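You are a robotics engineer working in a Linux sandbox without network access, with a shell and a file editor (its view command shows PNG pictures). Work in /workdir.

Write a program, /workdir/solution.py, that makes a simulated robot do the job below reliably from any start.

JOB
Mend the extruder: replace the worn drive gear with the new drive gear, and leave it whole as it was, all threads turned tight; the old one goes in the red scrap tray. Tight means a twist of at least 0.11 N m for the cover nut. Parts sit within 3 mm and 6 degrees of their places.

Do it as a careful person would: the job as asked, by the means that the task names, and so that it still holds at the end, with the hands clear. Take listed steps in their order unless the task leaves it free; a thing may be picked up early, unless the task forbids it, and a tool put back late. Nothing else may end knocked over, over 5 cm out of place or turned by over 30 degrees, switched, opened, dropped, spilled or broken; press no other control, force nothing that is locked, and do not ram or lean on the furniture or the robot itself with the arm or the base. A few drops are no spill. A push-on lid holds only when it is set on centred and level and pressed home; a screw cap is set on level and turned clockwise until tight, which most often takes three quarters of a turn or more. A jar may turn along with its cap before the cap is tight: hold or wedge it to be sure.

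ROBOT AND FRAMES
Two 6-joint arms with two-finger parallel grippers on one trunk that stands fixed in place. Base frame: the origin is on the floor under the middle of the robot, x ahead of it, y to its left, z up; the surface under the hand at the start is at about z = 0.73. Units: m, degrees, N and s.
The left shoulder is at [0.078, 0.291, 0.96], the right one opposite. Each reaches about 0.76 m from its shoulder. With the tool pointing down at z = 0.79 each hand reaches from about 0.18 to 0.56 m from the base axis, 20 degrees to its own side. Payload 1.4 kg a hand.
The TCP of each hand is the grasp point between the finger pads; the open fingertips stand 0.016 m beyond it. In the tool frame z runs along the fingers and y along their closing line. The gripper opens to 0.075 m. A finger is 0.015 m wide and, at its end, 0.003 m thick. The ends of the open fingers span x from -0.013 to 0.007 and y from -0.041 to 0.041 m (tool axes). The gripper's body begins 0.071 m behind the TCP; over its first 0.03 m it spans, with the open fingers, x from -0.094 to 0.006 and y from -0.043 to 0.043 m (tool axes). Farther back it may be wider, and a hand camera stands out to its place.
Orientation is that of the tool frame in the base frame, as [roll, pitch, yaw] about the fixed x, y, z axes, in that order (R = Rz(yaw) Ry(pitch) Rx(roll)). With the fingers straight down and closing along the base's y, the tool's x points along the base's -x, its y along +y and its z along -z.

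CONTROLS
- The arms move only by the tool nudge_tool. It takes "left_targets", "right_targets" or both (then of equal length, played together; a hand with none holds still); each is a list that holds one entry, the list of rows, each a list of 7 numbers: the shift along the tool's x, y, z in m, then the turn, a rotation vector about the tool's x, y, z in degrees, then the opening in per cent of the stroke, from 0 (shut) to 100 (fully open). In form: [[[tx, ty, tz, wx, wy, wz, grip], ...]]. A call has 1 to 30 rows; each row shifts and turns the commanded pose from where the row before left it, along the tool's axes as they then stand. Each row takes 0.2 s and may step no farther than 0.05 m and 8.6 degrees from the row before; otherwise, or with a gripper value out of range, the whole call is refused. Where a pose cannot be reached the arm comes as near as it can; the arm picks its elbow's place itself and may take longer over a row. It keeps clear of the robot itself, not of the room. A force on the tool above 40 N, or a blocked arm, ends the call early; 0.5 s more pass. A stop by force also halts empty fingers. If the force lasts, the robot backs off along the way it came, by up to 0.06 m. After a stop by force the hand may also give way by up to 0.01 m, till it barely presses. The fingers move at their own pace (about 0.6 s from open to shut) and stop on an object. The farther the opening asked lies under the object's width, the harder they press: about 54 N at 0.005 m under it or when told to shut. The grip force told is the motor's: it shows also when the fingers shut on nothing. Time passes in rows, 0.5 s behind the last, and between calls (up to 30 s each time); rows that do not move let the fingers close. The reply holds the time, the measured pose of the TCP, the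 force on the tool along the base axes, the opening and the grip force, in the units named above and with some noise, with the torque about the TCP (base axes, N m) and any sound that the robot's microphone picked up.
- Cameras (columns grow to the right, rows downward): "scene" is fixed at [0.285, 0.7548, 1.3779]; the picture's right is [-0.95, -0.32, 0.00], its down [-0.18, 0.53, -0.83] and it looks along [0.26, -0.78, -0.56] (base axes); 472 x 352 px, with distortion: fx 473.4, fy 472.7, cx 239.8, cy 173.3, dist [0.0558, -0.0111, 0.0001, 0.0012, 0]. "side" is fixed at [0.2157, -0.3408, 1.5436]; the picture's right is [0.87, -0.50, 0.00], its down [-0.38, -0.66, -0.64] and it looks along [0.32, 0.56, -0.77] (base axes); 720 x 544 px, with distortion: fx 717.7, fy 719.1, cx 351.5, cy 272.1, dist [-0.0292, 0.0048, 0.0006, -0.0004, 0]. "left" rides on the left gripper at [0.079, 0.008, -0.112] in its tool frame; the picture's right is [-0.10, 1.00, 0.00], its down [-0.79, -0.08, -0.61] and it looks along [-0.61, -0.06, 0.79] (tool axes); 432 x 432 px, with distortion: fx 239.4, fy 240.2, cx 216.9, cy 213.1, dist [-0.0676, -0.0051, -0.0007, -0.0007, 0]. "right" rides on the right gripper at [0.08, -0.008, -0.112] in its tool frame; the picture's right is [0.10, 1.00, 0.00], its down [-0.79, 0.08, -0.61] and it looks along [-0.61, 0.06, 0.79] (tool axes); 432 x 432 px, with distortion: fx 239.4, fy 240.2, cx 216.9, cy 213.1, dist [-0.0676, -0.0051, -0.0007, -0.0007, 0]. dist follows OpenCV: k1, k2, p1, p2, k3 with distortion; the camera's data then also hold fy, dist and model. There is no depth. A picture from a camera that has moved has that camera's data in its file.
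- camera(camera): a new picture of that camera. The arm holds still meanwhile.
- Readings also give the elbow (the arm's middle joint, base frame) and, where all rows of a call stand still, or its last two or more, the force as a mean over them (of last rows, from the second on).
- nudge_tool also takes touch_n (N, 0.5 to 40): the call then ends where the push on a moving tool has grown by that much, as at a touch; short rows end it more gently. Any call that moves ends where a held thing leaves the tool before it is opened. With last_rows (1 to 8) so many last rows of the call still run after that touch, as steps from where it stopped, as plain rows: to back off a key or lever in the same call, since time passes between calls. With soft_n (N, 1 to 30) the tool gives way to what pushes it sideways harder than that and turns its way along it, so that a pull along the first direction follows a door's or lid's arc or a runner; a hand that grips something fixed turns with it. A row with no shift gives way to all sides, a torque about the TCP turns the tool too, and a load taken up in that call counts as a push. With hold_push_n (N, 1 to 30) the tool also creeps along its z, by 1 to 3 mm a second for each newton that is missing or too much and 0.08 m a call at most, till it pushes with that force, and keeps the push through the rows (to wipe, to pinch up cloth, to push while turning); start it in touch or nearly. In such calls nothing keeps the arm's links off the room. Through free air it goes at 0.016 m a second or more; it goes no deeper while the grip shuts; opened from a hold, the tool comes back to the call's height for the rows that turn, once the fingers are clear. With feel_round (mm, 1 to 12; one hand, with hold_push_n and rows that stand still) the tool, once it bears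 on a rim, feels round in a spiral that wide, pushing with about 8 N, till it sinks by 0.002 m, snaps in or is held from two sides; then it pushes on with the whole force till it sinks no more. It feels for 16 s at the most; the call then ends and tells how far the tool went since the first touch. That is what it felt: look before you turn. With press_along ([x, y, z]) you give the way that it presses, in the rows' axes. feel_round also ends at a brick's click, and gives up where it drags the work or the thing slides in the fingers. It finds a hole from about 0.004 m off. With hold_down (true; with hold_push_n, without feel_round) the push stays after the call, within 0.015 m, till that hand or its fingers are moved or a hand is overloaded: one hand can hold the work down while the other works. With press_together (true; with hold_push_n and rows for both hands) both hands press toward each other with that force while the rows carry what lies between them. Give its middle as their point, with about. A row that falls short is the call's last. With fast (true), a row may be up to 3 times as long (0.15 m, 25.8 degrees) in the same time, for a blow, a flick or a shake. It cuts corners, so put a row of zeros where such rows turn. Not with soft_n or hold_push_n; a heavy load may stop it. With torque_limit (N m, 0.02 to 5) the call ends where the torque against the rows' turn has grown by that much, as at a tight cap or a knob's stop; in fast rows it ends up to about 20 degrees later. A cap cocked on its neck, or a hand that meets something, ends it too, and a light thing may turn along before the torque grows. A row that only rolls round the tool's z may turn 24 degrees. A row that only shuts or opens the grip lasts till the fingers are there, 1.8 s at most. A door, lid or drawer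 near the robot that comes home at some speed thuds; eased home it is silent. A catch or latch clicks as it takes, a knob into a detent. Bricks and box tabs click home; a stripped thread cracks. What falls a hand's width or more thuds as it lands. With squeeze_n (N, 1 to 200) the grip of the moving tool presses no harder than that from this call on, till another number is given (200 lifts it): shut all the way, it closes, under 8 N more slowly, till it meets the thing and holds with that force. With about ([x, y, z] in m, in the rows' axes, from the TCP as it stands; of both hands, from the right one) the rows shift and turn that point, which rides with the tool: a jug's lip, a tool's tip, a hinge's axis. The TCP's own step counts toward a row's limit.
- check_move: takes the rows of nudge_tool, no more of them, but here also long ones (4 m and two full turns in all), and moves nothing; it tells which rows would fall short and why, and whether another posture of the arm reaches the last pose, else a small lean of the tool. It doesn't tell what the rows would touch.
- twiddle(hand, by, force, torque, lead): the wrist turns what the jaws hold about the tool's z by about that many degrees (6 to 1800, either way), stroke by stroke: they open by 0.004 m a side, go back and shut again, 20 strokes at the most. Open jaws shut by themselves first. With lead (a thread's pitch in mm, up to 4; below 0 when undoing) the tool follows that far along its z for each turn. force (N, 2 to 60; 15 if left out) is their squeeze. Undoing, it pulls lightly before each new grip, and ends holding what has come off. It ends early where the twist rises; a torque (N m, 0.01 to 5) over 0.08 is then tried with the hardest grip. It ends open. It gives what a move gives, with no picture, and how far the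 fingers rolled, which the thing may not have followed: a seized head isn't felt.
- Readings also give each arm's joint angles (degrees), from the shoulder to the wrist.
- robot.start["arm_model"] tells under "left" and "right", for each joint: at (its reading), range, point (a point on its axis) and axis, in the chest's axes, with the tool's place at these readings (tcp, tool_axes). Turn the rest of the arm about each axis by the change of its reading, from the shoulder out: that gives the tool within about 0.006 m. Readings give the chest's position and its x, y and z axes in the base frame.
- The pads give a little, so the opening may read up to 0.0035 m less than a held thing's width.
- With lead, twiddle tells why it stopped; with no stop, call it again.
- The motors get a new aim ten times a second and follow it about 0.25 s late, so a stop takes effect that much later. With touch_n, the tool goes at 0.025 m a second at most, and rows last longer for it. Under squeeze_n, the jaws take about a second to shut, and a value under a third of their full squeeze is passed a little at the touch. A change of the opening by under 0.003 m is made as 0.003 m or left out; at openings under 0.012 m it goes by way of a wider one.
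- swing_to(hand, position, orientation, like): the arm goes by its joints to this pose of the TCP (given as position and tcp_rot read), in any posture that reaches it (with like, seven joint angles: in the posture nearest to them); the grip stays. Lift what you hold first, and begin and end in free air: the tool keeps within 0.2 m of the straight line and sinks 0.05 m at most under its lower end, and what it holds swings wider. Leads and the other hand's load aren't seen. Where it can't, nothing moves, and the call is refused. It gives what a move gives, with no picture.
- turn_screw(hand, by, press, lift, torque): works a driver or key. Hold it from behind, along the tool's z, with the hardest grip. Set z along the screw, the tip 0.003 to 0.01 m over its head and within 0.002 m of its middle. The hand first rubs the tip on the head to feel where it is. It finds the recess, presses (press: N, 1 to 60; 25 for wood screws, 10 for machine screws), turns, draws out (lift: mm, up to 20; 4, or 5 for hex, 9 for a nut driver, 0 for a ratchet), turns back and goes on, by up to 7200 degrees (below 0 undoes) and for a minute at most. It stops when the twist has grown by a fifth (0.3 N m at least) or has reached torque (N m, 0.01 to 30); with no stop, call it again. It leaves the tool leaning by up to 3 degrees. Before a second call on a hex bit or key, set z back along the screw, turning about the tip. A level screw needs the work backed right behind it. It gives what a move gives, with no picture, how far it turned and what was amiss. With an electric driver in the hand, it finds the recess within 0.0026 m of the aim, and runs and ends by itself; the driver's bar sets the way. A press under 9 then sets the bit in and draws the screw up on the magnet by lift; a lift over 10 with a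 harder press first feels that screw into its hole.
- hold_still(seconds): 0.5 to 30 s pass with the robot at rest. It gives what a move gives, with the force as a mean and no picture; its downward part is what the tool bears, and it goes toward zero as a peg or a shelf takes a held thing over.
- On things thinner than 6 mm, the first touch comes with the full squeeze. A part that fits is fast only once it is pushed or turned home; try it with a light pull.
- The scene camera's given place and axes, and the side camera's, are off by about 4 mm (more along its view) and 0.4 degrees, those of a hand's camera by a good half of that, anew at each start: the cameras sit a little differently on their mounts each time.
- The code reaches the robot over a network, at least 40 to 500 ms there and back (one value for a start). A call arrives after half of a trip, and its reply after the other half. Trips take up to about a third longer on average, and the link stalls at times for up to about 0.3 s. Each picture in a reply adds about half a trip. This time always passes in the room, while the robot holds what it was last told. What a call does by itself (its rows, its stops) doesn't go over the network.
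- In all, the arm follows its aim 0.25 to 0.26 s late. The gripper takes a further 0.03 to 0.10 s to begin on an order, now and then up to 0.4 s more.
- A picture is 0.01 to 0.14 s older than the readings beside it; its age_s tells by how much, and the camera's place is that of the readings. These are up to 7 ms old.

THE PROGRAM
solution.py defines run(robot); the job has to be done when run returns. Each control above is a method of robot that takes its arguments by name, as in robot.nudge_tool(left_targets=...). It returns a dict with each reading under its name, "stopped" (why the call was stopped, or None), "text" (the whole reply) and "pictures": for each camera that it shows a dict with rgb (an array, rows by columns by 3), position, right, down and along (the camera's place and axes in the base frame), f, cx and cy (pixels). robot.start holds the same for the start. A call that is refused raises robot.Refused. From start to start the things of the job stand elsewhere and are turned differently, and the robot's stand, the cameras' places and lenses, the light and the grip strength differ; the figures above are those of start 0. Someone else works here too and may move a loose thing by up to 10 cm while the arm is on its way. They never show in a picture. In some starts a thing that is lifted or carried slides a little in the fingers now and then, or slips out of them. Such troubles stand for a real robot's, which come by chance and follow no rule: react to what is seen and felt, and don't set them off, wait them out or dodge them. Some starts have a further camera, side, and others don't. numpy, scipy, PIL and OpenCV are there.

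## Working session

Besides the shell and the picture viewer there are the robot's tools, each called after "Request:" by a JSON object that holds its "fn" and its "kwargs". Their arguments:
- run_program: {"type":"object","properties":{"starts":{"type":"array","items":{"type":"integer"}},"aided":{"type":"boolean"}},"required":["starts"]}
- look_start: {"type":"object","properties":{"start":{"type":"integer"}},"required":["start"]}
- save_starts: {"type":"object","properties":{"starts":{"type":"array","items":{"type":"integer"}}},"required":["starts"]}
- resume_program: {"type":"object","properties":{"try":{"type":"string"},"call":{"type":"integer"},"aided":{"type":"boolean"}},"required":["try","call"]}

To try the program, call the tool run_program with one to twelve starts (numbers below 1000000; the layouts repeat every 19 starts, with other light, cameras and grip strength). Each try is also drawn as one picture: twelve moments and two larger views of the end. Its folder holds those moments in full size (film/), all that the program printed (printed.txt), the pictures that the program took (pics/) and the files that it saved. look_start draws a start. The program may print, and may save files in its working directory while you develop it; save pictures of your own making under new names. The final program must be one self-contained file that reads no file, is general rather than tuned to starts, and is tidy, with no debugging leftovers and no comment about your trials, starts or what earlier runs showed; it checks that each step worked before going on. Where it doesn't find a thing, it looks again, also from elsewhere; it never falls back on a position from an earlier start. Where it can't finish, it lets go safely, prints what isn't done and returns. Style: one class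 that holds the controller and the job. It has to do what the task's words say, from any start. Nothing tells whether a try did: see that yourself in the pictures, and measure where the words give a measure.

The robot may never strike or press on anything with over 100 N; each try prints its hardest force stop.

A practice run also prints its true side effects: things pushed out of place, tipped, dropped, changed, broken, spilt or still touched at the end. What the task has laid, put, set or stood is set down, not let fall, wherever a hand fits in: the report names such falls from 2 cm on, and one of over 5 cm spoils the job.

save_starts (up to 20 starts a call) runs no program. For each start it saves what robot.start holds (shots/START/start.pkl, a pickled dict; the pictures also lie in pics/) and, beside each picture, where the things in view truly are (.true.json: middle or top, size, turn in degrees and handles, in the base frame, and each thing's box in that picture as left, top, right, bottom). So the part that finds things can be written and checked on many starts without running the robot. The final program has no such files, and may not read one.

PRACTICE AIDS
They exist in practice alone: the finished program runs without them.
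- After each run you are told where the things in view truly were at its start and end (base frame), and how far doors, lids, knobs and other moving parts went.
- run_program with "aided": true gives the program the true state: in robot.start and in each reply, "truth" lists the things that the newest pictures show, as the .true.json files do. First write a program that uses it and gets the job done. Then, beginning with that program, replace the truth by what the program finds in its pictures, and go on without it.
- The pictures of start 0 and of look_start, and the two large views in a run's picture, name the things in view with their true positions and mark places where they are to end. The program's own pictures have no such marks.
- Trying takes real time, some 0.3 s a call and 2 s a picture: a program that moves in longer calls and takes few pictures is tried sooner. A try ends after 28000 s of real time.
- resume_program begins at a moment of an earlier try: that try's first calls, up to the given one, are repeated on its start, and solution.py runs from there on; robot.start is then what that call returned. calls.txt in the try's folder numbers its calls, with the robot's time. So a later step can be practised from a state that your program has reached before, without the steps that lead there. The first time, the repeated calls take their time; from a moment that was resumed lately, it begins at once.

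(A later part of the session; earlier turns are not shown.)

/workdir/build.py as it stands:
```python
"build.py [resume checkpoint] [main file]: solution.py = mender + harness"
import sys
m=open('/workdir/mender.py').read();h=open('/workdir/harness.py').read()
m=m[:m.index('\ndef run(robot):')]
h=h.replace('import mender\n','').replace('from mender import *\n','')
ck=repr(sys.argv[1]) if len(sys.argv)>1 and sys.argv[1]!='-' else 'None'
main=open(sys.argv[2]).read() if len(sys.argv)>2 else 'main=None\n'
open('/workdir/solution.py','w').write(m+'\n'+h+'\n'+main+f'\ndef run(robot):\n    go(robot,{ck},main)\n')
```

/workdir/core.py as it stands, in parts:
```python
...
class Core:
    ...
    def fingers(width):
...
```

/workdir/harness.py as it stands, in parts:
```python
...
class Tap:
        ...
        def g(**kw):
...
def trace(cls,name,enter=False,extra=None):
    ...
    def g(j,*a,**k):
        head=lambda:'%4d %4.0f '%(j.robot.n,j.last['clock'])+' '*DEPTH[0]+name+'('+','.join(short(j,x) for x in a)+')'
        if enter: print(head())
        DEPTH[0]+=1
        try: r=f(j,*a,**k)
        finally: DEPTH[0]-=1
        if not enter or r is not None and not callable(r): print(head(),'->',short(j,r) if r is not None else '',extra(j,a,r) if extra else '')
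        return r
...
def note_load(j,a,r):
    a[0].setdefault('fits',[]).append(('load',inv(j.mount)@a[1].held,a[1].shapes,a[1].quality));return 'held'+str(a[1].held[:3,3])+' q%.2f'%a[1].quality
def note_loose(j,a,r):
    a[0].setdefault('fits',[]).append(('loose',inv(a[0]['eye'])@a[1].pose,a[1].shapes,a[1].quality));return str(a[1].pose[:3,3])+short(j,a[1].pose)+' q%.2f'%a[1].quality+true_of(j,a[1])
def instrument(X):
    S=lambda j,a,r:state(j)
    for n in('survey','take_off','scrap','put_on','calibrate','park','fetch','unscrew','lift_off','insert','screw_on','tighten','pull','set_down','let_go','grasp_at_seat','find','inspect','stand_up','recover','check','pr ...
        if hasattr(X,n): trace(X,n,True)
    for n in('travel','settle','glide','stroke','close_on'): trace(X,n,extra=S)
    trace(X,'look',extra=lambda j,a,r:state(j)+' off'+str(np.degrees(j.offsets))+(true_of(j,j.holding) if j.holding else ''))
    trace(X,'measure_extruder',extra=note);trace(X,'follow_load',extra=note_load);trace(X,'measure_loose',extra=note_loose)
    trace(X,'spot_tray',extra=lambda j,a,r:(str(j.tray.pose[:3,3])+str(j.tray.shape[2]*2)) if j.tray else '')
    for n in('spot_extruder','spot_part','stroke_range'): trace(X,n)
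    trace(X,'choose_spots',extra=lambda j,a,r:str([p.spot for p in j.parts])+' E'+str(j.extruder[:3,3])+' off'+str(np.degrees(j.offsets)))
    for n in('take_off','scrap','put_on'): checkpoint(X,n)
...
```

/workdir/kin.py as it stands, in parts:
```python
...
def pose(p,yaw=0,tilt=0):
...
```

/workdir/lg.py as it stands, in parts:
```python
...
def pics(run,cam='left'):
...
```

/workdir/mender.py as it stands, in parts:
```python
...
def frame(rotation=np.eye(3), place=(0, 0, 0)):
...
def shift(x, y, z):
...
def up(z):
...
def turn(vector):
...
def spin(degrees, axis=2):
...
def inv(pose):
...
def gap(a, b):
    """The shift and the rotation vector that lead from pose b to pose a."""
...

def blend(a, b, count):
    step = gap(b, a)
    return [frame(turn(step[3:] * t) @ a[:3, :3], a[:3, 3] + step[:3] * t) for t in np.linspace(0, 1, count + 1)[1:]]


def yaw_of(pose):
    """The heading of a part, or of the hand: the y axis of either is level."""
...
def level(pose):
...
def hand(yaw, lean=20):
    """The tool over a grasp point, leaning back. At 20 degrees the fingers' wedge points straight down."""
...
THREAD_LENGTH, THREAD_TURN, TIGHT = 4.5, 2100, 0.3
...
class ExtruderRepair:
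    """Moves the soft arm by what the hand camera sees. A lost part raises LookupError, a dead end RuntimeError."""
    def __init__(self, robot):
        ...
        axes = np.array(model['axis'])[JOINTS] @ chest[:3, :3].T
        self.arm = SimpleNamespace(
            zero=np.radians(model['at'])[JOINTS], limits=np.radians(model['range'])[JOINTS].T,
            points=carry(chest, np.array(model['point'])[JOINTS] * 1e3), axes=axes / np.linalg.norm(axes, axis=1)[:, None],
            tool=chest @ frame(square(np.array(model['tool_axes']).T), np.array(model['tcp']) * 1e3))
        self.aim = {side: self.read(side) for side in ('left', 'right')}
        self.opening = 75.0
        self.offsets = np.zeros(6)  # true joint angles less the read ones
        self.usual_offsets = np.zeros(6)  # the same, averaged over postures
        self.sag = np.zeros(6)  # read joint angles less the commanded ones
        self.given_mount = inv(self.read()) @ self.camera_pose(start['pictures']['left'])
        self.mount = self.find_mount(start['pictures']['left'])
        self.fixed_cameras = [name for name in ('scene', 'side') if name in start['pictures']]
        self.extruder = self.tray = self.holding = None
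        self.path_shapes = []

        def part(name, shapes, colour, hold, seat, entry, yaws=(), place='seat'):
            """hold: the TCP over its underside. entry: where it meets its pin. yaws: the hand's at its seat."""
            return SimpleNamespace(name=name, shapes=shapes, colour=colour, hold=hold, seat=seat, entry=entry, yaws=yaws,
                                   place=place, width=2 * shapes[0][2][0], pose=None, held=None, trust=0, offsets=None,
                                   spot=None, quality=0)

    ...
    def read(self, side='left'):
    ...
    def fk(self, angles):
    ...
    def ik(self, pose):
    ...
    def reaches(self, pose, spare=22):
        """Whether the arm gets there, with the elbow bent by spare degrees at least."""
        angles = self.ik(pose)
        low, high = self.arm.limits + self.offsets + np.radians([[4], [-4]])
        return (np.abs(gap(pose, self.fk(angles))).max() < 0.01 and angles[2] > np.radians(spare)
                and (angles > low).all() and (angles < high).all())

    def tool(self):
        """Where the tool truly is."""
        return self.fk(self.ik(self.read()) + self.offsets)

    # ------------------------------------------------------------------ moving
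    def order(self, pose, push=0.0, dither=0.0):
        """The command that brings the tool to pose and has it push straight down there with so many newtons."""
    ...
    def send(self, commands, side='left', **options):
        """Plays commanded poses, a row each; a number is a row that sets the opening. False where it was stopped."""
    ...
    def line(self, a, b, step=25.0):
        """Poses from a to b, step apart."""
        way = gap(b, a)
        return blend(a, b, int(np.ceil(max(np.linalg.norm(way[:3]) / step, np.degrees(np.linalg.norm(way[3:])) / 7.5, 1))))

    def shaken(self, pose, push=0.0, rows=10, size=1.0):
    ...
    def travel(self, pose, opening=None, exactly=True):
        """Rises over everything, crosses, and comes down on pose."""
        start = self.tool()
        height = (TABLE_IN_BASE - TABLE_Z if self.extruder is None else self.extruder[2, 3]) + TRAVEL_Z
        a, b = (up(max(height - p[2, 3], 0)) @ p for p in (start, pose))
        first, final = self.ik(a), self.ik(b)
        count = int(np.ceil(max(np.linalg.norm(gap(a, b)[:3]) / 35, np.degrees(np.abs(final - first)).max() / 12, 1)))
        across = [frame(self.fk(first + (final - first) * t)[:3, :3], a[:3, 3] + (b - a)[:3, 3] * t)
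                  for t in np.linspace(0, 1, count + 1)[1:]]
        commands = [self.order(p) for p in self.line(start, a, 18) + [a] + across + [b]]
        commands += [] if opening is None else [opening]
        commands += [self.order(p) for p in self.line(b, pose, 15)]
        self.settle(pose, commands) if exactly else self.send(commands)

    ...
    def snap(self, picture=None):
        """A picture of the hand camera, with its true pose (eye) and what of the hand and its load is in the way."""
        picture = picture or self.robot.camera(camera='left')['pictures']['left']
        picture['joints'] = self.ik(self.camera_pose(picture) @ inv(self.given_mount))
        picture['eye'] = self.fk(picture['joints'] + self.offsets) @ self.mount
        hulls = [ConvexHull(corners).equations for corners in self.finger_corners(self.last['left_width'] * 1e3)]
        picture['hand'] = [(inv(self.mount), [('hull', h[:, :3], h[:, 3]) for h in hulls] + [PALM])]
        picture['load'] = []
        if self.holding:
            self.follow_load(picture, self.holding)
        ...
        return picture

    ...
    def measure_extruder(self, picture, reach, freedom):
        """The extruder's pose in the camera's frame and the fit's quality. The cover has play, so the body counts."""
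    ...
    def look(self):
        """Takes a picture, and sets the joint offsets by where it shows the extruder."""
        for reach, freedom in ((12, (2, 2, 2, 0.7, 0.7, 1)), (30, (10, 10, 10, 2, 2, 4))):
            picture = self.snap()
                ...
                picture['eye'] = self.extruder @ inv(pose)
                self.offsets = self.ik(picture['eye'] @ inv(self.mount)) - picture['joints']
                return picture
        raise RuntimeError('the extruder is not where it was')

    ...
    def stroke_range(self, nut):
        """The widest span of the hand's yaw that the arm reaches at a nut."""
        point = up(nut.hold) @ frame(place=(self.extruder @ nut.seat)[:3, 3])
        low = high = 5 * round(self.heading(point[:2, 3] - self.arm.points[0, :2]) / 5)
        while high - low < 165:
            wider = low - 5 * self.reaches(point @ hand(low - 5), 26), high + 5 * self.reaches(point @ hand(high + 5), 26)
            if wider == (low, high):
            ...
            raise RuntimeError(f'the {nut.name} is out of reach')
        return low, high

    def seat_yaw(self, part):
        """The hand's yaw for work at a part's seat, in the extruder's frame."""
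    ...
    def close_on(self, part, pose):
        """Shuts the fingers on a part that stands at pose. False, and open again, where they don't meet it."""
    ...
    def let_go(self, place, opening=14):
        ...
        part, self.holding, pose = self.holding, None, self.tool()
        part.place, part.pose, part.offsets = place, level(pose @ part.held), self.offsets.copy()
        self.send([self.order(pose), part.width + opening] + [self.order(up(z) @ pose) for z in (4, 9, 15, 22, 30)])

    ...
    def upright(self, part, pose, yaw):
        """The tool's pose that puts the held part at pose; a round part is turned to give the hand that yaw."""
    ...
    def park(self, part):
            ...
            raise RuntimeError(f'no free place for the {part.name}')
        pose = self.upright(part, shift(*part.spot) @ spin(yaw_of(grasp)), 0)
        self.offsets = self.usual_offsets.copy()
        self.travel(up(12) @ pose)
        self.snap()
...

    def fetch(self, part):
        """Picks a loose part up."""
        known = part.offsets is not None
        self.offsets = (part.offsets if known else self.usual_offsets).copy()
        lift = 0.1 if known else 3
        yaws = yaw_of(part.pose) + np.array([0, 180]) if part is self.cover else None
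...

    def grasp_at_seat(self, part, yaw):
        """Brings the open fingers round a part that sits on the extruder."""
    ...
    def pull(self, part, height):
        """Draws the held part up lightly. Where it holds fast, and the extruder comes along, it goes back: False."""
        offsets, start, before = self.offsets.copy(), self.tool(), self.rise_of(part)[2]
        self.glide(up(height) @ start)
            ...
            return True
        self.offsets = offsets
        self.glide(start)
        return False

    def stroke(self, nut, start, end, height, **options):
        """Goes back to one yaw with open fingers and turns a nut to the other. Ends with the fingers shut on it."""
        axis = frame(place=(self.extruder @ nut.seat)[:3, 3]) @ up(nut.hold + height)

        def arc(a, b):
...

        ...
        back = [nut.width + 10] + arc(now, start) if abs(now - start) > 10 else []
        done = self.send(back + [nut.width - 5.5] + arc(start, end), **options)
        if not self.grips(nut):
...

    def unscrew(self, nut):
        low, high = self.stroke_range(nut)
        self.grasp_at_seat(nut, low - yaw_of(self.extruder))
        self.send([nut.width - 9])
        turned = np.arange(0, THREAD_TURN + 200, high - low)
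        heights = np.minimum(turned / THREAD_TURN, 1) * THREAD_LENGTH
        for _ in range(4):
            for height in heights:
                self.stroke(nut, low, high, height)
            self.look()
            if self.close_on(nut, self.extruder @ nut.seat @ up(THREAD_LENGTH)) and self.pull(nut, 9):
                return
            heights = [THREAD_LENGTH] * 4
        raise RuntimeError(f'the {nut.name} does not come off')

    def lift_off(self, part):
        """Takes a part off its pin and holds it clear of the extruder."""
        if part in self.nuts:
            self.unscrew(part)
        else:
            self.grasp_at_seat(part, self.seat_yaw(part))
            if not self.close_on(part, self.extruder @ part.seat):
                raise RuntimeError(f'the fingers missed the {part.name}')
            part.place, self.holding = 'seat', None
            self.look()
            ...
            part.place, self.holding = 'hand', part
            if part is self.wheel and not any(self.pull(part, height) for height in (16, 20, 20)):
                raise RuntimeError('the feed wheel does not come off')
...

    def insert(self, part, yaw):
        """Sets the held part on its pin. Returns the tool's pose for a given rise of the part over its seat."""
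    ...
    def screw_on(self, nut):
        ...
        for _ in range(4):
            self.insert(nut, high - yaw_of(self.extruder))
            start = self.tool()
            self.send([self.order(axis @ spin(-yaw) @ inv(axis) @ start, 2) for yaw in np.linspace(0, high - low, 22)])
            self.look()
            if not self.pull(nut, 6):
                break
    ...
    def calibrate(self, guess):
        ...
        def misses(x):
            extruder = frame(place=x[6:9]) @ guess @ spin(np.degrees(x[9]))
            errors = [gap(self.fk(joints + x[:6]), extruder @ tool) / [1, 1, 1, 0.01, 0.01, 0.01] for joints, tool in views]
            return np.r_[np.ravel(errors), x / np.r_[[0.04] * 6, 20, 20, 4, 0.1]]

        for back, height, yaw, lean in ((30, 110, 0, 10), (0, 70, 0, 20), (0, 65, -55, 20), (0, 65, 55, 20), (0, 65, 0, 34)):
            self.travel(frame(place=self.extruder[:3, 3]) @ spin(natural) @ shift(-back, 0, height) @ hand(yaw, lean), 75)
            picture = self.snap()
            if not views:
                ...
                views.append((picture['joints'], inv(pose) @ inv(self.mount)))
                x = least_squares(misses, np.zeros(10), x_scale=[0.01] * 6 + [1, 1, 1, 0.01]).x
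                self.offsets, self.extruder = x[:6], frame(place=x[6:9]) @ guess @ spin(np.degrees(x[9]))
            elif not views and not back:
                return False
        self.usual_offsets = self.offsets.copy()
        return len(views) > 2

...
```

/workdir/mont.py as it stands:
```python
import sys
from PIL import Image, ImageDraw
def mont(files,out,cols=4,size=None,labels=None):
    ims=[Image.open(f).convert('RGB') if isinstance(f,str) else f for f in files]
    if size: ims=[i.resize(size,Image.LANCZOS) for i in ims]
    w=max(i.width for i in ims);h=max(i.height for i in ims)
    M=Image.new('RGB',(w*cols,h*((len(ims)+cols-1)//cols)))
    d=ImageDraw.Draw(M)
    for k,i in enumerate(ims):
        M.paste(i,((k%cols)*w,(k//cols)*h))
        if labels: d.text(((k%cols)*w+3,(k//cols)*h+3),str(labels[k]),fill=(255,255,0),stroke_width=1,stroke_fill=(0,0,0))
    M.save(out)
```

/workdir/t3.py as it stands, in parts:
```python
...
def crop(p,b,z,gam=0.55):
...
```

```bash
cd /workdir; python3 - <<'E'
s=open('mender.py').read()
def rep(a,b,n=1):
    global s
    assert s.count(a)==n,(s.count(a),a)
    s=s.replace(a,b)
rep('''def blend(a, b, count):
    step = gap(b, a)
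    return [frame(turn(step[3:] * t) @ a[:3, :3], a[:3, 3] + step[:3] * t) for t in np.linspace(0, 1, count + 1)[1:]]
''','''def bridge(pose, step):
    """The pose that lies such a gap away."""
    return frame(turn(step[3:]) @ pose[:3, :3], pose[:3, 3] + step[:3])
''')
rep('''        return blend(a, b, int(np.ceil(max(np.linalg.norm(way[:3]) / step, np.degrees(np.linalg.norm(way[3:])) / 7.5, 1))))
''','''        count = int(np.ceil(max(np.linalg.norm(way[:3]) / step, np.degrees(np.linalg.norm(way[3:])) / 7.5, 1)))
        return [bridge(a, way * t) for t in np.linspace(0, 1, count + 1)[1:]]
''')
rep("        self.usual_offsets = np.zeros(6)  # the same, averaged over postures\n","        self.fingers = np.eye(4)  # the true TCP in the frame of the modelled one\n        self.rest = np.zeros(6)  # the gap that these two left at the last look\n")
rep('''        angles = self.ik(pose)
        low, high = self.arm.limits + self.offsets + np.radians([[4], [-4]])
''','''        pose = pose @ inv(self.fingers)
        angles = self.ik(pose)
        low, high = self.arm.limits + self.offsets + np.radians([[4], [-4]])
''')
rep('''    def tool(self):
        """Where the tool truly is."""
        return self.fk(self.ik(self.read()) + self.offsets)
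''','''    def tool(self, angles=None):
        """Where the tool truly is, now or at these read joint angles."""
        angles = self.ik(self.read()) if angles is None else angles
        return bridge(self.fk(angles + self.offsets) @ self.fingers, self.rest)
''')
rep('''        angles = self.ik(pose)
        yielding''','''        angles = self.ik(bridge(pose, -self.rest) @ inv(self.fingers))
        yielding''')
rep('''        start = self.tool()
        height = (TABLE''','''        self.rest = np.zeros(6)
        start = self.tool()
        height = (TABLE''')
rep("picture['eye'] = self.fk(picture['joints'] + self.offsets) @ self.mount","picture['eye'] = self.tool(picture['joints']) @ self.mount")
rep('''"""Takes a picture, and sets the joint offsets by where it shows the extruder."""''','''"""Takes a picture, and corrects the tool's pose by where it shows the extruder."""''')
rep('''                self.offsets = self.ik(picture['eye'] @ inv(self.mount)) - picture['joints']
''','''                self.rest = np.zeros(6)
                self.rest = gap(picture['eye'] @ inv(self.mount), self.tool(picture['joints']))
''')
rep("trust=0, offsets=None,","trust=0, grounded=False,")
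rep("part.place, part.pose, part.offsets = place, level(pose @ part.held), self.offsets.copy()","part.place, part.pose, part.grounded = place, level(pose @ part.held), True")
rep('''        pose = self.upright(part, shift(*part.spot) @ spin(yaw_of(grasp)), 0)
        self.offsets = self.usual_offsets.copy()
''','''        pose = shift(*part.spot) @ spin(yaw_of(grasp) - yaw_of(inv(part.held))) @ inv(part.held)
''')
rep('''        known = part.offsets is not None
        self.offsets = (part.offsets if known else self.usual_offsets).copy()
''','''        known = part.grounded
''')
rep('''        offsets, start, before = self.offsets.copy(), self.tool()''','''        rest, start, before = self.rest, self.tool()''')
rep("        self.offsets = offsets\n","        self.rest = rest\n")
rep('''            errors = [gap(self.fk(joints + x[:6]), extruder @ tool) / [1, 1, 1, 0.01, 0.01, 0.01] for joints, tool in views]
            return np.r_[np.ravel(errors), x / np.r_[[0.04] * 6, 20, 20, 4, 0.1]]

        for back, height, yaw, lean in ((30, 110, 0, 10), (0, 70, 0, 20), (0, 65, -55, 20), (0, 65, 55, 20), (0, 65, 0, 34)):
            self.travel(frame(place=self.extruder[:3, 3]) @ spin(natural) @ shift(-back, 0, height) @ hand(yaw, lean), 75)
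''','''            errors = [gap(self.fk(joints + x[:6]) @ shift(*x[10:]), extruder @ tool) / np.repeat([0.7, 0.014], 3) for joints, tool in views]
            return np.r_[np.ravel(errors), x / np.r_[[0.04] * 6, 20, 20, 4, 0.1, 3, 3, 3]]

        for back, height, yaw, lean in ((30, 110, 0, 10), (0, 65, 0, 20), (15, 60, 75, 20), (15, 60, -75, 20), (60, 60, -20, 26)):
            self.travel(frame(place=self.extruder[:3, 3]) @ spin(natural) @ shift(-back, 0, height) @ hand(yaw, lean), 75)
''')
rep('''np.zeros(10), x_scale=[0.01] * 6 + [1, 1, 1, 0.01]).x
                self.offsets, self.extruder = x[:6], frame(place=x[6:9]) @ guess @ spin(np.degrees(x[9]))
''','''np.zeros(13), x_scale=[0.01] * 6 + [1, 1, 1, 0.01, 1, 1, 1]).x
                self.offsets, self.fingers = x[:6], shift(*x[10:])
                self.extruder = frame(place=x[6:9]) @ guess @ spin(np.degrees(x[9]))
''')
rep("        self.usual_offsets = self.offsets.copy()\n","")
rep("        self.offsets = self.usual_offsets.copy()\n","",3)
rep("self.reaches(point @ hand(low - 5), 26), high + 5 * self.reaches(point @ hand(high + 5), 26)","self.reaches(point @ hand(low - 5), 30), high + 5 * self.reaches(point @ hand(high + 5), 30)")
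rep("point = up(nut.hold) @ frame(place=(self.extruder @ nut.seat)[:3, 3])","point = up(nut.hold + 20) @ frame(place=(self.extruder @ nut.seat)[:3, 3])")
open('mender.py','w').write(s)
s=open('harness.py').read()
rep("' off'+str(np.degrees(j.offsets))+(true_of","' rest'+str(j.rest*[1,1,1,57.3,57.3,57.3])+(true_of")
rep("def instrument(X):","def note_fit(f):\n    def g(j,picture,*a,**k):\n        r=f(j,picture,*a,**k);picture.setdefault('fits',[]).append(('raw',r[0],a[1].shapes,r[1]));return r\n    return g\ndef instrument(X):\n    X.fit_part=note_fit(X.fit_part)")
rep("' q%.2f'%a[1].quality\ndef note_loose","' raw'+str((j.mount@[f for f in a[0]['fits'] if f[0]=='raw'][-1][1])[:3,3])+' q%.2f'%a[1].quality\ndef note_loose")
rep("for x in a)+')'","for x in a if not isinstance(x,list))+')'")
rep("+' off'+str(np.degrees(j.offsets)))","+' off'+str(np.degrees(j.offsets))+str(j.fingers[:3,3]))")
open('harness.py','w').write(s)
E
cat > u5.py <<'E'
from lg import *
j=ExtruderRepair(SimpleNamespace(start=pickle.load(open('shots/0/start.pkl','rb'))))
for y in(80,130,180):
    j.extruder=shift(525,y,800);print(y,[j.stroke_range(n) for n in j.nuts],[j.seat_yaw(p) for p in(j.wheel,j.cover,j.gear)])
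    for p in (j.wheel,j.cover,j.gear): print('   ',p.name,[np.degrees(j.ik(j.extruder@p.seat@up(p.hold+z)@hand(j.seat_yaw(p)))[2]).round() for z in(0,30,50)],np.degrees(j.ik(j.extruder@up(72)@hand(j.seat_yaw(p)))[2]).round())
    for n in j.nuts: print('   ',[np.degrees(j.ik(j.extruder@n.seat@up(z)@hand(yaw))[2]).round() for yaw in j.stroke_range(n) for z in(20,64)])
E
python3 u5.py
```

```text
80 [(np.int64(-105), np.int64(65)), (np.int64(-95), np.int64(35))] [-55, -90, -90]
    feed wheel [np.float64(63.0), np.float64(58.0), np.float64(54.0)] 56.0
    cover [np.float64(53.0), np.float64(47.0), np.float64(43.0)] 42.0
    new gear [np.float64(54.0), np.float64(49.0), np.float64(45.0)] 42.0
    [np.float64(51.0), np.float64(41.0), np.float64(49.0), np.float64(39.0)]
    [np.float64(37.0), np.float64(9.0), np.float64(39.0), np.float64(21.0)]
130 [(np.int64(-100), np.int64(70)), (np.int64(-110), np.int64(60))] [-55, -90, -90]
    feed wheel [np.float64(71.0), np.float64(67.0), np.float64(64.0)] 65.0
    cover [np.float64(62.0), np.float64(57.0), np.float64(54.0)] 53.0
    new gear [np.float64(63.0), np.float64(59.0), np.float64(56.0)] 53.0
    [np.float64(60.0), np.float64(53.0), np.float64(59.0), np.float64(52.0)]
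    [np.float64(43.0), np.float64(30.0), np.float64(45.0), np.float64(33.0)]
180 [(np.int64(-95), np.int64(75)), (np.int64(-105), np.int64(65))] [-55, -90, -90]
    feed wheel [np.float64(76.0), np.float64(72.0), np.float64(69.0)] 71.0
    cover [np.float64(67.0), np.float64(63.0), np.float64(60.0)] 59.0
    new gear [np.float64(68.0), np.float64(64.0), np.float64(61.0)] 59.0
    [np.float64(66.0), np.float64(59.0), np.float64(66.0), np.float64(59.0)]
    [np.float64(56.0), np.float64(47.0), np.float64(57.0), np.float64(49.0)]
```

```bash
cd /workdir; python3 - <<'E'
s=open('mender.py').read()
def rep(a,b,n=1):
    global s
    assert s.count(a)==n,(s.count(a),a)
    s=s.replace(a,b)
rep("def stroke(self, nut, start, end, height, **options):","def stroke(self, nut, start, end, height, squeeze=5.5, **options):")
rep("[nut.width - 5.5] + arc(start, end)","[nut.width - squeeze] + arc(start, end)")
a=s.index("    def unscrew(self");b=s.index("    def lift_off(self")
s=s[:a]+'''    def unscrew(self, nut):
        low, high = self.stroke_range(nut)
        self.grasp_at_seat(nut, (low + high) / 2 - yaw_of(self.extruder))
        heights = np.minimum(np.arange(0, THREAD_TURN + 50, high - low) / THREAD_TURN, 1) * THREAD_LENGTH
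        for _ in range(4):
            for k, height in enumerate(heights):
                self.stroke(nut, low, high, height, 5.5 if k else 12)
            self.stroke(nut, low, (low + high) / 2, THREAD_LENGTH)
            self.take_hold(nut, self.extruder @ nut.seat @ up(THREAD_LENGTH))
            if self.pull(nut, 9):
                return
            heights = [THREAD_LENGTH] * 4
        raise RuntimeError(f'the {nut.name} does not come off')

    def take_hold(self, part, pose):
        """Shuts the fingers on a part that sits on the extruder at pose, and learns how it lies in them."""
        if not self.close_on(part, pose):
            raise RuntimeError(f'the fingers missed the {part.name}')
        part.place, self.holding = 'seat', None
        self.look()
        part.held, part.trust = inv(self.tool()) @ pose, 3
        part.place, self.holding = 'hand', part

'''+s[b:]
a=s.index("            if not self.close_on(part, self.extruder @ part.seat):");b=s.index("            if part is self.wheel and not any")
s=s[:a]+"            self.take_hold(part, self.extruder @ part.seat)\n"+s[b:]
rep('''            self.insert(nut, high - yaw_of(self.extruder))
            start = self.tool()
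            self.send([self.order(axis @ spin(-yaw) @ inv(axis) @ start, 2) for yaw in np.linspace(0, high - low, 22)])
            self.look()
''','''            self.insert(nut, middle - yaw_of(self.extruder))
            start = self.tool()
            self.send([self.order(axis @ spin(-yaw) @ inv(axis) @ start, 2) for yaw in np.linspace(0, middle - low, 12)])
            self.stroke(nut, high, middle, THREAD_LENGTH - 0.5)
            self.take_hold(nut, self.extruder @ nut.seat @ up(THREAD_LENGTH - 0.4))
''')
rep('''        axis = frame(place=(self.extruder @ nut.seat)[:3, 3])
        for _ in range(4):''','''        axis, middle = frame(place=(self.extruder @ nut.seat)[:3, 3]), (low + high) / 2
        for _ in range(4):''')
rep("        return low, high\n","        return int(low), int(high)\n")
open('mender.py','w').write(s)
E
python3 build.py; python3 -c "import solution"
```

```text
(no output)
```

Request:
{"fn": "run_program", "kwargs": {"starts": [0,2], "aided": true}}

```text
start 0: the program ran to its end; ended at 452 s after 148 calls; force stops 0; side effects: ex cover is still touched; picture: runs/026_start0/film.png
truly, at the start (base frame, m): new drive gear middle [0.47, -0.035, 0.747], turned -105.0 degrees; extruder cover middle [0.525, 0.13, 0.804], turned -90.0 degrees; cover nut middle [0.525, 0.165, 0.815], turned -90.0 degrees; cover nut middle [0.525, 0.095, 0.815], turned -90.0 degrees; feed wheel middle [0.525, 0.13, 0.819], turned -90.0 degrees; red scrap tray top [0.577, -0.01, 0.743], turned 153.0 degrees; extruder body middle [0.525, 0.13, 0.78], turned -90.0 degrees; printer repair board middle [0.535, 0.13, 0.741], turned -90.0 degrees; scrap tray middle [0.577, -0.01, 0.75], turned 153.0 degrees
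truly, at the end (base frame, m): new drive gear middle [0.525, 0.13, 0.791], turned -157.0 degrees; extruder cover middle [0.501, 0.307, 0.743], turned 1.0 degrees; cover nut middle [0.369, 0.188, 0.737], turned -46.0 degrees; cover nut middle [0.368, 0.113, 0.737], turned 0.0 degrees; feed wheel middle [0.368, 0.039, 0.736], turned -75.0 degrees; red scrap tray top [0.577, -0.01, 0.743], turned 152.0 degrees; extruder body middle [0.525, 0.13, 0.78], turned -89.0 degrees; printer repair board middle [0.535, 0.13, 0.741], turned -90.0 degrees; pink screen cloth middle [0.605, 0.563, 0.751], its own corners [[0.566, 0.651, 0.732], [0.589, 0.56, 0.731], [0.641, 0.497, 0.731], [0.622, 0.595, 0.78]], 20% lying open; extruder leaflet middle [0.806, 0.156, 0.863], turned -94.0 degrees; scrap tray middle [0.577, -0.01, 0.75], turned 152.0 degrees; yellow bench cloth middle [0.606, -0.333, 0.749], its own corners [[0.542, -0.266, 0.739], [0.591, -0.337, 0.73], [0.579, -0.379, 0.742], [0.66, -0.262, 0.731]], 25% lying open
 t19> w13.6 g54 F[ 1.3 -0.7  2.4] Mz-0.02 part<-0.1 -0.7 -17.7 y-40 t0> held[ 7.2 -0.2 24.8] q0.92
 134  419   follow_load(pic,new gear) ->  held[ 7.1 -0.2 24.8] raw[ 7.2 -0.2 24.7] q0.75
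 134  419   measure_extruder(pic,12,(2,2,2,0.70,0.70,1)) -> (<-2.1 -14.8 142.7 y170 t57>,0.61) 
 134  419  look() -> pic <-0.4 0.4 8.7 y-90 t19> w13.6 g54 F[ 1.3 -0.7  2.4] Mz-0.02 part<-0.3 -0.8 -17.1 y-37 t0> held[ 7.1 -0.2 24.8] q0.75 rest[-0.2 -1.  -0.2  0.1  0.9 -0.5] TRUE [525. 130. 791.] y-157 t1 body [525. 130. 780.] t0
 134  419  let_go(seat,10)
MARK put_on cover call 135
 135  422 put_on(cover)
 135  422  fetch(cover)
 136  429    settle(<-22.6 183.4 -16.8 y-89 t20>) ->  <-23.3 183.6 -16.9 y-89 t20> w61.6 g0 F[-0.4 -0.6 -0.3] Mz0.03
 136  429   travel(<-22.6 183.4 -16.8 y-89 t20>,62.00) ->  <-23.3 183.6 -16.9 y-89 t20> w61.6 g0 F[-0.4 -0.6 -0.3] Mz0.03
 137  429   measure_loose(pic,cover,24,0.10) -> True [506.8 306.  743.2]<-23.5 178.3 -63.5 y91 t0> q0.92 TRUE [500. 308. 743.] y1 t0 body [525. 130. 780.] t0
 138  433   settle(<-23.6 181.8 -44.8 y-89 t20>) ->  <-21.2 182.4 -38.6 y-89 t20> w61.6 g0 F[-1.5  0.   2.4] Mz0.00
 139  433   measure_loose(pic,cover,8,0.10) -> True [507.  304.7 743.3]<-23.3 177.0 -63.4 y90 t0> q0.82 TRUE [500. 308. 743.] y1 t0 body [525. 130. 780.] t0
 140  437   settle(<-23.3 180.5 -44.7 y-89 t20>) ->  <-20.9 181.9 -38.7 y-89 t20> w61.6 g0 F[-1.1  0.8  2.6] Mz0.01
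 141  437   measure_loose(pic,cover,8,0.10) -> True [507.3 305.1 743.3]<-23.0 177.4 -63.5 y91 t0> q0.72 TRUE [500. 308. 743.] y1 t0 body [525. 130. 780.] t0
 142  441   settle(<-23.0 180.9 -44.8 y-89 t20>) ->  <-21.1 182.1 -39.2 y-89 t20> w61.4 g0 F[-1.3 -0.5  5.5] Mz-0.01
 143  441   measure_loose(pic,cover,8,0.10) -> True [507.1 304.7 743.2]<-23.2 177.0 -63.5 y90 t0> q0.83 TRUE [501. 308. 743.] y1 t0 body [525. 130. 780.] t0
 144  445   settle(<-23.2 180.5 -44.8 y-89 t20>) ->  <-21.0 181.3 -39.5 y-89 t20> w61.4 g0 F[-1.4  1.3  6.2] Mz0.03
 145  445   measure_loose(pic,cover,8,0.10) -> True [507.4 304.6 743.1]<-22.9 176.9 -63.6 y90 t0> q0.82 TRUE [501. 307. 743.] y1 t0 body [525. 130. 780.] t0
 146  449   settle(<-22.9 180.4 -44.9 y-89 t20>) ->  <-20.9 181.2 -39.6 y-89 t20> w61.4 g0 F[-2.7 -0.3  6.7] Mz0.05
 148  452   close_on(cover,<-22.9 176.9 -63.6 y90 t0>) -> False <-10.9 181.1 -38.5 y-89 t20> w61.7 g0 F[0.5 0.2 6.9] Mz-0.04
Stopped: the fingers missed the cover. Not done: put_on cover; put_on cover nut 1; put_on cover nut 2; put_on feed wheel
cpu 10.28663532 clock 451.6

start 2: the program ran to its end; ended at 297 s after 95 calls; force stops 0; side effects: none; picture: runs/026_start2/film.png
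truly, at the start (base frame, m): new drive gear middle [0.468, 0.091, 0.747], turned -175.0 degrees; extruder cover middle [0.525, 0.18, 0.804], turned -90.0 degrees; cover nut middle [0.525, 0.215, 0.815], turned -90.0 degrees; cover nut middle [0.525, 0.145, 0.815], turned -90.0 degrees; feed wheel middle [0.525, 0.18, 0.819], turned -90.0 degrees; red scrap tray top [0.546, 0.044, 0.743], turned -175.0 degrees; extruder body middle [0.525, 0.18, 0.78], turned -90.0 degrees; printer repair board middle [0.535, 0.18, 0.741], turned -90.0 degrees; scrap tray middle [0.546, 0.044, 0.75], turned -175.0 degrees
truly, at the end (base frame, m): new drive gear middle [0.468, 0.091, 0.747], turned -175.0 degrees; extruder cover middle [0.524, 0.18, 0.804], turned -89.0 degrees; cover nut middle [0.372, 0.238, 0.737], turned -42.0 degrees; cover nut middle [0.503, 0.269, 0.746], turned 5.0 degrees; feed wheel middle [0.473, 0.344, 0.745], turned -29.0 degrees; red scrap tray top [0.546, 0.044, 0.743], turned -175.0 degrees; extruder body middle [0.525, 0.18, 0.78], turned -90.0 degrees; printer repair board middle [0.535, 0.18, 0.741], turned -90.0 degrees; scrap tray middle [0.546, 0.044, 0.75], turned -175.0 degrees; extruder leaflet middle [0.805, 0.18, 0.863], turned -80.0 degrees; yellow bench cloth middle [0.606, -0.283, 0.749], its own corners [[0.542, -0.216, 0.739], [0.591, -0.287, 0.73], [0.579, -0.329, 0.742], [0.66, -0.212, 0.731]], 25% lying open; pink screen cloth middle [0.605, 0.613, 0.751], its own corners [[0.566, 0.701, 0.732], [0.589, 0.61, 0.731], [0.641, 0.547, 0.731], [0.622, 0.645, 0.78]], 20% lying open
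 [522. 144. 827.] y-25 t1 body [525. 180. 780.] t0
  84  268    pull(cover nut 2,9) -> True 
  84  268  park(cover nut 2)
  85  274    settle(<-26.3 89.6 -28.9 y11 t18>) ->  <-26.7 89.8 -30.6 y11 t18> w21.2 g54 F[ 0.7 -0.7  0.5] Mz-0.01 part<-25.4 90.3 -50.7 y16 t0> held[ 5.   0.2 19.5] q0.67
  85  274   travel(<-26.3 89.6 -28.9 y11 t18>) ->  <-26.7 89.8 -30.6 y11 t18> w21.2 g54 F[ 0.7 -0.7  0.5] Mz-0.01 part<-25.4 90.3 -50.7 y16 t0> held[ 5.   0.2 19.5] q0.67
  86  274   follow_load(pic,cover nut 2) ->  held[ 5.5  0.1 19.2] raw[ 5.6  0.2 18.9] q0.71
  86  274   set_down(<-26.3 89.6 -40.9 y11 t18>)
  87  278    glide(<-26.3 89.6 -43.9 y11 t18>,2.50) ->  <-25.5 89.0 -40.8 y11 t19> w21.2 g54 F[ 0.7 -0.8  2.4] Mz-0.02 part<-24.6 89.4 -60.7 y15 t0> held[ 5.5  0.1 19.2] q0.71
  87  278   let_go(loose)
MARK take_off cover call 88
  88  281 take_off(cover)
  88  281  lift_off(cover)
  88  281   grasp_at_seat(cover,-90)
  89  288     settle(<0.0 3.5 42.7 y-90 t20>) ->  <-0.6 4.1 41.8 y-90 t20> w57.4 g0 F[-0.8  0.3 -0.2] Mz-0.02
  89  288    travel(<0.0 3.5 42.7 y-90 t20>,57.00) ->  <-0.6 4.1 41.8 y-90 t20> w57.4 g0 F[-0.8  0.3 -0.2] Mz-0.02
  90  288     measure_extruder(pic,12,(2,2,2,0.70,0.70,1)) -> (<-0.6 -39.8 166.3 y172 t57>,0.75) 
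  90  288    look() -> pic <-0.7 4.3 42.2 y-89 t20> w57.4 g0 F[-0.8  0.3 -0.2] Mz-0.02 rest[-0.2  0.3  0.4  0.1  0.5  0.9]
  91  292    settle(<0.0 3.5 18.7 y-90 t20>) ->  <-0.4 2.7 18.2 y-90 t20> w57.4 g0 F[-3.4  0.4 -0.7] Mz-0.03
  92  292     measure_extruder(pic,12,(2,2,2,0.70,0.70,1)) -> (<-1.2 -19.9 153.2 y170 t58>,0.77) 
  92  292    look() -> pic <-0.0 3.6 18.0 y-90 t20> w57.4 g0 F[-3.4  0.4 -0.7] Mz-0.03 rest[ 0.3  1.1  0.1 -0.   0.6  1.1]
  93  294   close_on(cover,<0.0 0.0 0.0 y0 t0>) -> True <0.6 3.0 18.9 y-90 t20> w43.2 g54 F[ 2.8 -0.8 -0.1] Mz-0.05 part<0.6 -0.0 0.0 y-0 t0> held[ 3.7  0.  18.8] q0.00
  94  294    measure_extruder(pic,12,(2,2,2,0.70,0.70,1)) -> (<-1.7 -19.8 153.7 y169 t58>,0.63) 
  94  294   look() -> pic <0.9 2.7 19.0 y-91 t20> w43.2 g54 F[ 2.8 -0.8 -0.1] Mz-0.05 rest[0.6 0.8 0.2 0.2 0.8 0.4]
      ! 95 stopped in row 10 (left hand): the held thing left the tool; the commanded pose is now the measured one stopped in row 10 (left hand): the held thing left the tool; the commanded pose is now the measured one
Stopped: the cover left the fingers. Not done: take_off cover; scrap worn gear; put_on new gear; put_on cover; put_on cover nut 1; put_on cover nut 2; put_on feed wheel
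cpu 6.080227387 clock 296.8
```

```bash
cd /workdir; cat > tr.sh <<'E'
#!/bin/bash
# tr.sh run from to
awk -v a=${2:-0} -v b=${3:-99999} '{n=($1=="!")?$2:($1=="MARK")?$NF:$1; if(n+0>=a&&n+0<=b)print}' /workdir/runs/$1/printed.txt | grep -v 'measure_extruder(pic,12.*,0\.[5-9].) *$' | awk '{if($3~/^travel/&&p~/settle/){print}else{if(p!="")print p; if($3~/^settle/){p=$0;next}else print}; p=""}' | cut -c1-${W:-215} | sed 's/  */ /g'
E
chmod +x tr.sh; ./tr.sh 026_start0 86 135; ./tr.sh 026_start0 146 150
```

```text
 86 290 look() -> pic <0.6 4.9 18.4 y-90 t20> w57.4 g0 F[-1.3 -0.3 -0.2] Mz0.02 rest[ 1.3 0.8 -0.2 1.2 1.3 -0.3]
 87 294 settle(<0.0 3.5 18.7 y-90 t20>) -> <-0.5 3.6 18.6 y-90 t20> w57.4 g0 F[ 0.1 0.5 -0.4] Mz0.00
 88 294 look() -> pic <-0.8 3.3 18.5 y-90 t20> w57.4 g0 F[ 0.1 0.5 -0.4] Mz0.00 rest[ 0.9 0.5 -0.4 1.1 1.4 -0.2]
 89 297 close_on(cover,<0.0 0.0 0.0 y0 t0>) -> True <0.6 2.7 19.2 y-90 t20> w43.1 g53 F[ 1.2 -0.3 1. ] Mz-0.01 part<0.6 0.0 0.0 y-0 t0> held[ 4.1 0. 19. ] q0.00
 90 297 look() -> pic <-0.4 3.1 19.2 y-90 t20> w43.1 g53 F[ 1.2 -0.3 1. ] Mz-0.01 rest[-0.1 0.9 -0.4 1.1 0.9 -0.1]
 91 302 glide(<-0.4 3.1 47.7 y-90 t20>,2.50) -> <-0.5 3.1 47.0 y-90 t20> w43.1 g53 F[ 0.1 0. -0.1] Mz-0.01 part<-0.1 0.0 27.8 y-0 t0> held[ 3.7 0.2 19.1] q0.00
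 91 302 park(cover)
 92 308 travel(<-27.9 179.6 -29.8 y1 t20>) -> <-27.4 178.9 -29.6 y1 t20> w43.1 g52 F[-0.6 -0.1 -0.5] Mz0.02 part<-24.3 179.3 -48.8 y91 t0> held[ 3.7 0.2 19.1] q0.00
 93 308 follow_load(pic,cover) -> held[ 3.7 -0.1 19.3] raw[ 3.5 -0.1 19.7] q1.00
 93 308 set_down(<-27.9 179.6 -41.8 y1 t20>)
 94 313 glide(<-27.9 179.6 -44.8 y1 t20>,2.50) -> <-26.6 179.9 -43.3 y1 t21> w43.1 g52 F[-0.4 -0.3 0.8] Mz-0.05 part<-23.3 180.0 -62.7 y91 t1> held[ 3.7 -0.1 19.3] q1.00
 95 316 glide(<-27.9 179.6 -48.8 y1 t20>,2.50) -> <-25.9 179.8 -44.1 y1 t21> w43.1 g53 F[ 0.7 -0.1 3.1] Mz-0.02 part<-22.5 179.9 -63.5 y91 t1> held[ 3.7 -0.1 19.3] q1.00
 95 316 let_go(loose)
MARK scrap worn gear call 96
 96 318 scrap(worn gear)
 97 324 travel(<-2.5 2.5 50.0 y-45 t20>,75) -> <-1.3 2.1 51.7 y-45 t20> w75.0 g0 F[-0.5 0.2 0.4] Mz0.03
 98 324 measure_extruder(pic,14,(3,3,3,1,1,2)) -> (<-3.9 -50.4 166.8 y-125 t58>,0.64) 
 98 324 measure_extruder(pic,14,(3,3,3,1,1,2)) -> (<-3.7 -50.5 167.3 y-125 t58>,0.47) 
 98 324 lift_off(worn gear)
 98 324 grasp_at_seat(worn gear,-90)
 99 331 travel(<0.0 3.5 32.5 y-90 t20>,28.00) -> <-1.9 4.1 29.3 y-90 t20> w28.2 g0 F[ 0.7 -0.8 -0.7] Mz-0.04
 100 331 look() -> pic <-1.7 4.5 27.9 y-91 t21> w28.2 g0 F[ 0.7 -0.8 -0.7] Mz-0.04 rest[ 0.2 0.5 -1.4 -0.6 1.5 -0.5]
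 101 335 settle(<0.0 3.5 8.5 y-90 t20>) -> <0.7 3.5 8.3 y-90 t20> w28.2 g0 F[-1.6 0.4 0.5] Mz0.02
 102 335 look() -> pic <0.2 2.1 8.6 y-90 t19> w28.2 g0 F[-1.6 0.4 0.5] Mz0.02 rest[-0.3 -0.9 -1.1 0.3 1.2 -0.5]
 103 339 settle(<0.0 3.5 8.5 y-90 t20>) -> <0.3 3.5 9.4 y-90 t20> w28.2 g0 F[ 1. -0.7 1.3] Mz0.00
 104 339 look() -> pic <0.6 4.0 9.5 y-90 t20> w28.2 g0 F[ 1. -0.7 1.3] Mz0.00 rest[-0.1 -0.4 -1. 0.3 1.1 -0.4]
 105 341 close_on(worn gear,<0.0 0.0 -17.0 y0 t0>) -> True <-0.1 4.5 10.5 y-90 t20> w13.4 g54 F[-0.8 0.5 0.4] Mz-0.03 part<-0.1 -0.0 -17.0 y-0 t0> held[ 5.1 0. 27.4] q0.00
 106 341 look() -> pic <-0.2 5.6 9.8 y-90 t20> w13.4 g54 F[-0.8 0.5 0.4] Mz-0.03 rest[-0.2 0.7 -1.7 0.2 1.5 -0.5]
 107 348 glide(<-0.2 5.6 55.3 y-90 t20>,2.50) -> <0.6 4.9 58.2 y-90 t20> w13.4 g53 F[-1. 0.9 -0.5] Mz-0.02 part<0.9 -0.8 31.4 y-0 t0> held[ 3.8 0.4 27.1] q0.00
 108 355 travel(<36.4 -115.0 23.5 y16 t35>) -> <35.0 -115.2 22.1 y15 t35> w13.4 g54 F[-0.7 1.1 -1. ] Mz-0.05 part<46.7 -111.4 -2.3 y105 t15> held[ 3.8 0.4 27.1] q0.00
 109 355 follow_load(pic,worn gear) -> held[ 3.5 0.2 27. ] raw[ 3.6 0.2 26.9] q1.00
 109 355 spot_tray(pic) -> True [592.7 -13.4 745.7][ 80.1 103.7 22. ]
 110 361 travel(<44.8 -126.3 -6.5 y0 t30>) -> <43.6 -126.2 -10.3 y0 t30> w13.4 g54 F[ 6. -3.6 -1.3] Mz-0.04 part<54.1 -125.9 -35.4 y86 t11> held[ 3.5 0.2 27. ] q1.00
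 111 361 follow_load(pic,worn gear) -> held[ 3.6 0.2 27. ] raw[ 3.6 0.2 27.1] q1.00
 111 361 spot_tray(pic) -> True [595.2 -17.1 745.7][ 82.8 107.2 22. ]
 112 366 settle(<46.5 -128.0 -21.5 y-0 t35>) -> <49.2 -128.4 -15.9 y0 t35> w13.4 g54 F[-0.1 -0.3 0.5] Mz-0.02 part<61.9 -128.4 -40.0 y79 t16> held[ 3.6 0.2 27. ] q1.00
 112 366 set_down(<46.5 -128.0 -31.5 y-0 t35>)
 113 370 glide(<46.5 -128.0 -34.5 y-0 t35>,2.50) -> <49.9 -130.0 -26.3 y-0 t36> w13.4 g54 F[ 1. -0.8 0.9] Mz-0.02 part<62.7 -129.9 -50.3 y79 t16> held[ 3.6 0.2 27. ] q1.00
 113 370 let_go(tray,8)
MARK put_on new gear call 114
 114 372 put_on(new gear)
 114 372 fetch(new gear)
 115 379 travel(<-57.6 -147.9 -7.5 y-38 t20>,33.00) -> <-56.0 -149.3 -4.9 y-38 t20> w33.5 g0 F[ 0.6 -0.4 -0.1] Mz-0.02
 116 379 measure_loose(pic,new gear,24,3) -> True [478.6 -41.5 745.3]<-52.2 -169.1 -61.5 y3 t0> q0.98 TRUE [470. -35. 747.] y-105 t0 body [525. 130. 780.] t0
 117 383 settle(<-54.9 -167.0 -36.0 y-38 t20>) -> <-55.7 -166.3 -38.1 y-38 t20> w33.5 g0 F[ 2.6 -1.7 -0.8] Mz0.05
 118 383 measure_loose(pic,new gear,8,3) -> True [477.8 -39.9 747.5]<-53.0 -167.6 -59.2 y3 t0> q0.86 TRUE [470. -35. 747.] y-105 t0 body [525. 130. 780.] t0
 119 387 settle(<-55.7 -165.5 -33.7 y-38 t20>) -> <-56.0 -166.5 -32.8 y-38 t20> w33.5 g0 F[-1.8 1. 1. ] Mz-0.01
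 120 387 measure_loose(pic,new gear,8,3) -> True [477.3 -39.9 747.9]<-53.5 -167.5 -58.8 y0 t0> q0.96 TRUE [470. -35. 747.] y-105 t0 body [525. 130. 780.] t0
 121 389 close_on(new gear,<-53.5 -167.5 -58.8 y0 t0>) -> True <-55.5 -165.9 -32.3 y-38 t20> w13.7 g54 F[-0.1 -0.4 0. ] Mz-0.02 part<-53.4 -167.4 -58.8 y0 t0> held[ 6.7 0. 25.8] q0.96
 122 389 measure_loose(pic,new gear,5,3) -> True [477. -39.6 748.3]<-53.8 -167.3 -58.4 y-3 t0> q0.93 TRUE [470. -35. 747.] y-105 t0 body [525. 130. 780.] t0
 122 389 insert(new gear,-90)
 123 396 travel(<0.1 2.2 69.6 y-90 t20>) -> <0.4 2.1 69.4 y-90 t20> w13.7 g54 F[-1.1 1.2 -1.4] Mz-0.04 part<0.3 -0.1 43.3 y-55 t0> held[ 6.9 -0.1 25.3] q0.93
 124 396 follow_load(pic,new gear) -> held[ 7. -0.2 25.1] raw[ 7.2 -0.2 24.8] q0.92
 124 396 look() -> pic <0.3 2.0 67.8 y-91 t20> w13.7 g54 F[-1.1 1.2 -1.4] Mz-0.04 part<-0.2 -0.1 41.8 y-52 t2> held[ 7. -0.2 25.1] q0.92 rest[-0. -0.1 -1.6 -0.1 0.7 -0.5] TRUE [526. 131. 851.] y-157 t2 body [
 125 400 settle(<-0.2 1.5 52.5 y-90 t19>) -> <0.3 1.9 52.5 y-90 t19> w13.7 g54 F[ 0.5 0.5 -0.4] Mz0.02 part<0.5 0.5 26.5 y-51 t0> held[ 7. -0.2 25.1] q0.92
 126 400 follow_load(pic,new gear) -> held[ 7.1 -0.3 24.9] raw[ 7.3 -0.3 24.6] q0.92
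 126 400 look() -> pic <0.7 2.4 52.7 y-90 t19> w13.7 g54 F[ 0.5 0.5 -0.4] Mz0.02 part<0.8 1.0 26.8 y-45 t0> held[ 7.1 -0.3 24.9] q0.92 rest[ 0.4 0.3 -1.4 -0.2 0.8 -0.4] TRUE [526. 131. 836.] y-156 t1 body [525
 127 404 settle(<-0.3 1.3 52.4 y-90 t19>) -> <-0.5 2.1 52.0 y-90 t19> w13.7 g54 F[ 0.1 0.6 -0.4] Mz-0.03 part<-0.3 0.9 26.1 y-45 t0> held[ 7.1 -0.3 24.9] q0.92
 128 404 follow_load(pic,new gear) -> held[ 7.1 -0.3 24.8] raw[ 7.2 -0.3 24.7] q0.90
 128 404 look() -> pic <-1.2 1.1 52.2 y-90 t19> w13.7 g54 F[ 0.1 0.6 -0.4] Mz-0.03 part<-0.9 -0.1 26.4 y-43 t0> held[ 7.1 -0.3 24.8] q0.90 rest[-0.3 -0.7 -1.3 -0. 0.6 -0.5] TRUE [525. 130. 836.] y-156 t1 body 
 129 408 settle(<-0.3 1.2 52.3 y-90 t19>) -> <-0.7 0.7 51.7 y-90 t19> w13.7 g54 F[-4.9 2. -0.7] Mz-0.04 part<-0.4 -0.7 25.9 y-43 t0> held[ 7.1 -0.3 24.8] q0.90
 130 408 follow_load(pic,new gear) -> held[ 7.2 -0.3 24.8] raw[ 7.4 -0.3 24.4] q0.92
 130 408 look() -> pic <-0.2 1.2 51.4 y-90 t19> w13.7 g54 F[-4.9 2. -0.7] Mz-0.04 part<-0.0 -0.0 25.7 y-41 t0> held[ 7.2 -0.3 24.8] q0.92 rest[ 0.2 -0.1 -1.5 -0.2 0.8 -0.4] TRUE [526. 131. 836.] y-156 t1 body 
 131 413 glide(<-0.3 1.1 40.3 y-90 t19>,1.20,0) -> <0.1 1.3 41.0 y-90 t19> w13.7 g54 F[-0.7 -1.3 0.7] Mz0.00 part<0.4 0.1 15.2 y-41 t0> held[ 7.2 -0.3 24.8] q0.92
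 132 413 follow_load(pic,new gear) -> held[ 7.2 -0.2 24.8] raw[ 7. -0.2 25.1] q0.92
 132 413 look() -> pic <-0.3 0.6 41.7 y-90 t19> w13.7 g54 F[-0.7 -1.3 0.7] Mz0.00 part<0.2 -0.6 15.9 y-40 t1> held[ 7.2 -0.2 24.8] q0.92 rest[-0.1 -0.9 -0.8 0. 0.8 -0.5] TRUE [525. 130. 825.] y-157 t1 body [5
 133 419 glide(<-0.2 1.3 8.8 y-90 t19>,2,1.50) -> <-0.4 0.6 8.1 y-90 t19> w13.6 g54 F[ 1.3 -0.7 2.4] Mz-0.02 part<-0.1 -0.7 -17.7 y-40 t0> held[ 7.2 -0.2 24.8] q0.92
 134 419 follow_load(pic,new gear) -> held[ 7.1 -0.2 24.8] raw[ 7.2 -0.2 24.7] q0.75
 134 419 look() -> pic <-0.4 0.4 8.7 y-90 t19> w13.6 g54 F[ 1.3 -0.7 2.4] Mz-0.02 part<-0.3 -0.8 -17.1 y-37 t0> held[ 7.1 -0.2 24.8] q0.75 rest[-0.2 -1. -0.2 0.1 0.9 -0.5] TRUE [525. 130. 791.] y-157 t1 body [
 134 419 let_go(seat,10)
MARK put_on cover call 135
 135 422 put_on(cover)
 135 422 fetch(cover)
 146 449 settle(<-22.9 180.4 -44.9 y-89 t20>) -> <-20.9 181.2 -39.6 y-89 t20> w61.4 g0 F[-2.7 -0.3 6.7] Mz0.05
 148 452 close_on(cover,<-22.9 176.9 -63.6 y90 t0>) -> False <-10.9 181.1 -38.5 y-89 t20> w61.7 g0 F[0.5 0.2 6.9] Mz-0.04
```

```bash
cd /workdir; python3 - <<'E'
from lg import *
a=[p for p in pics('026_start0') if p['n'] in(137,139,145)]+[p for p in pics('026_start2') if p['n'] in(92,94)]+[p for p in pics('025_start1') if p['n'] in(94,)]
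mont([Image.fromarray(p['rgb']).crop((90,70,350,300)).rotate(180) for p in a],'/tmp/a.png',3,(624,552),[p['n'] for p in a])
E
```

```text
(no output)
```

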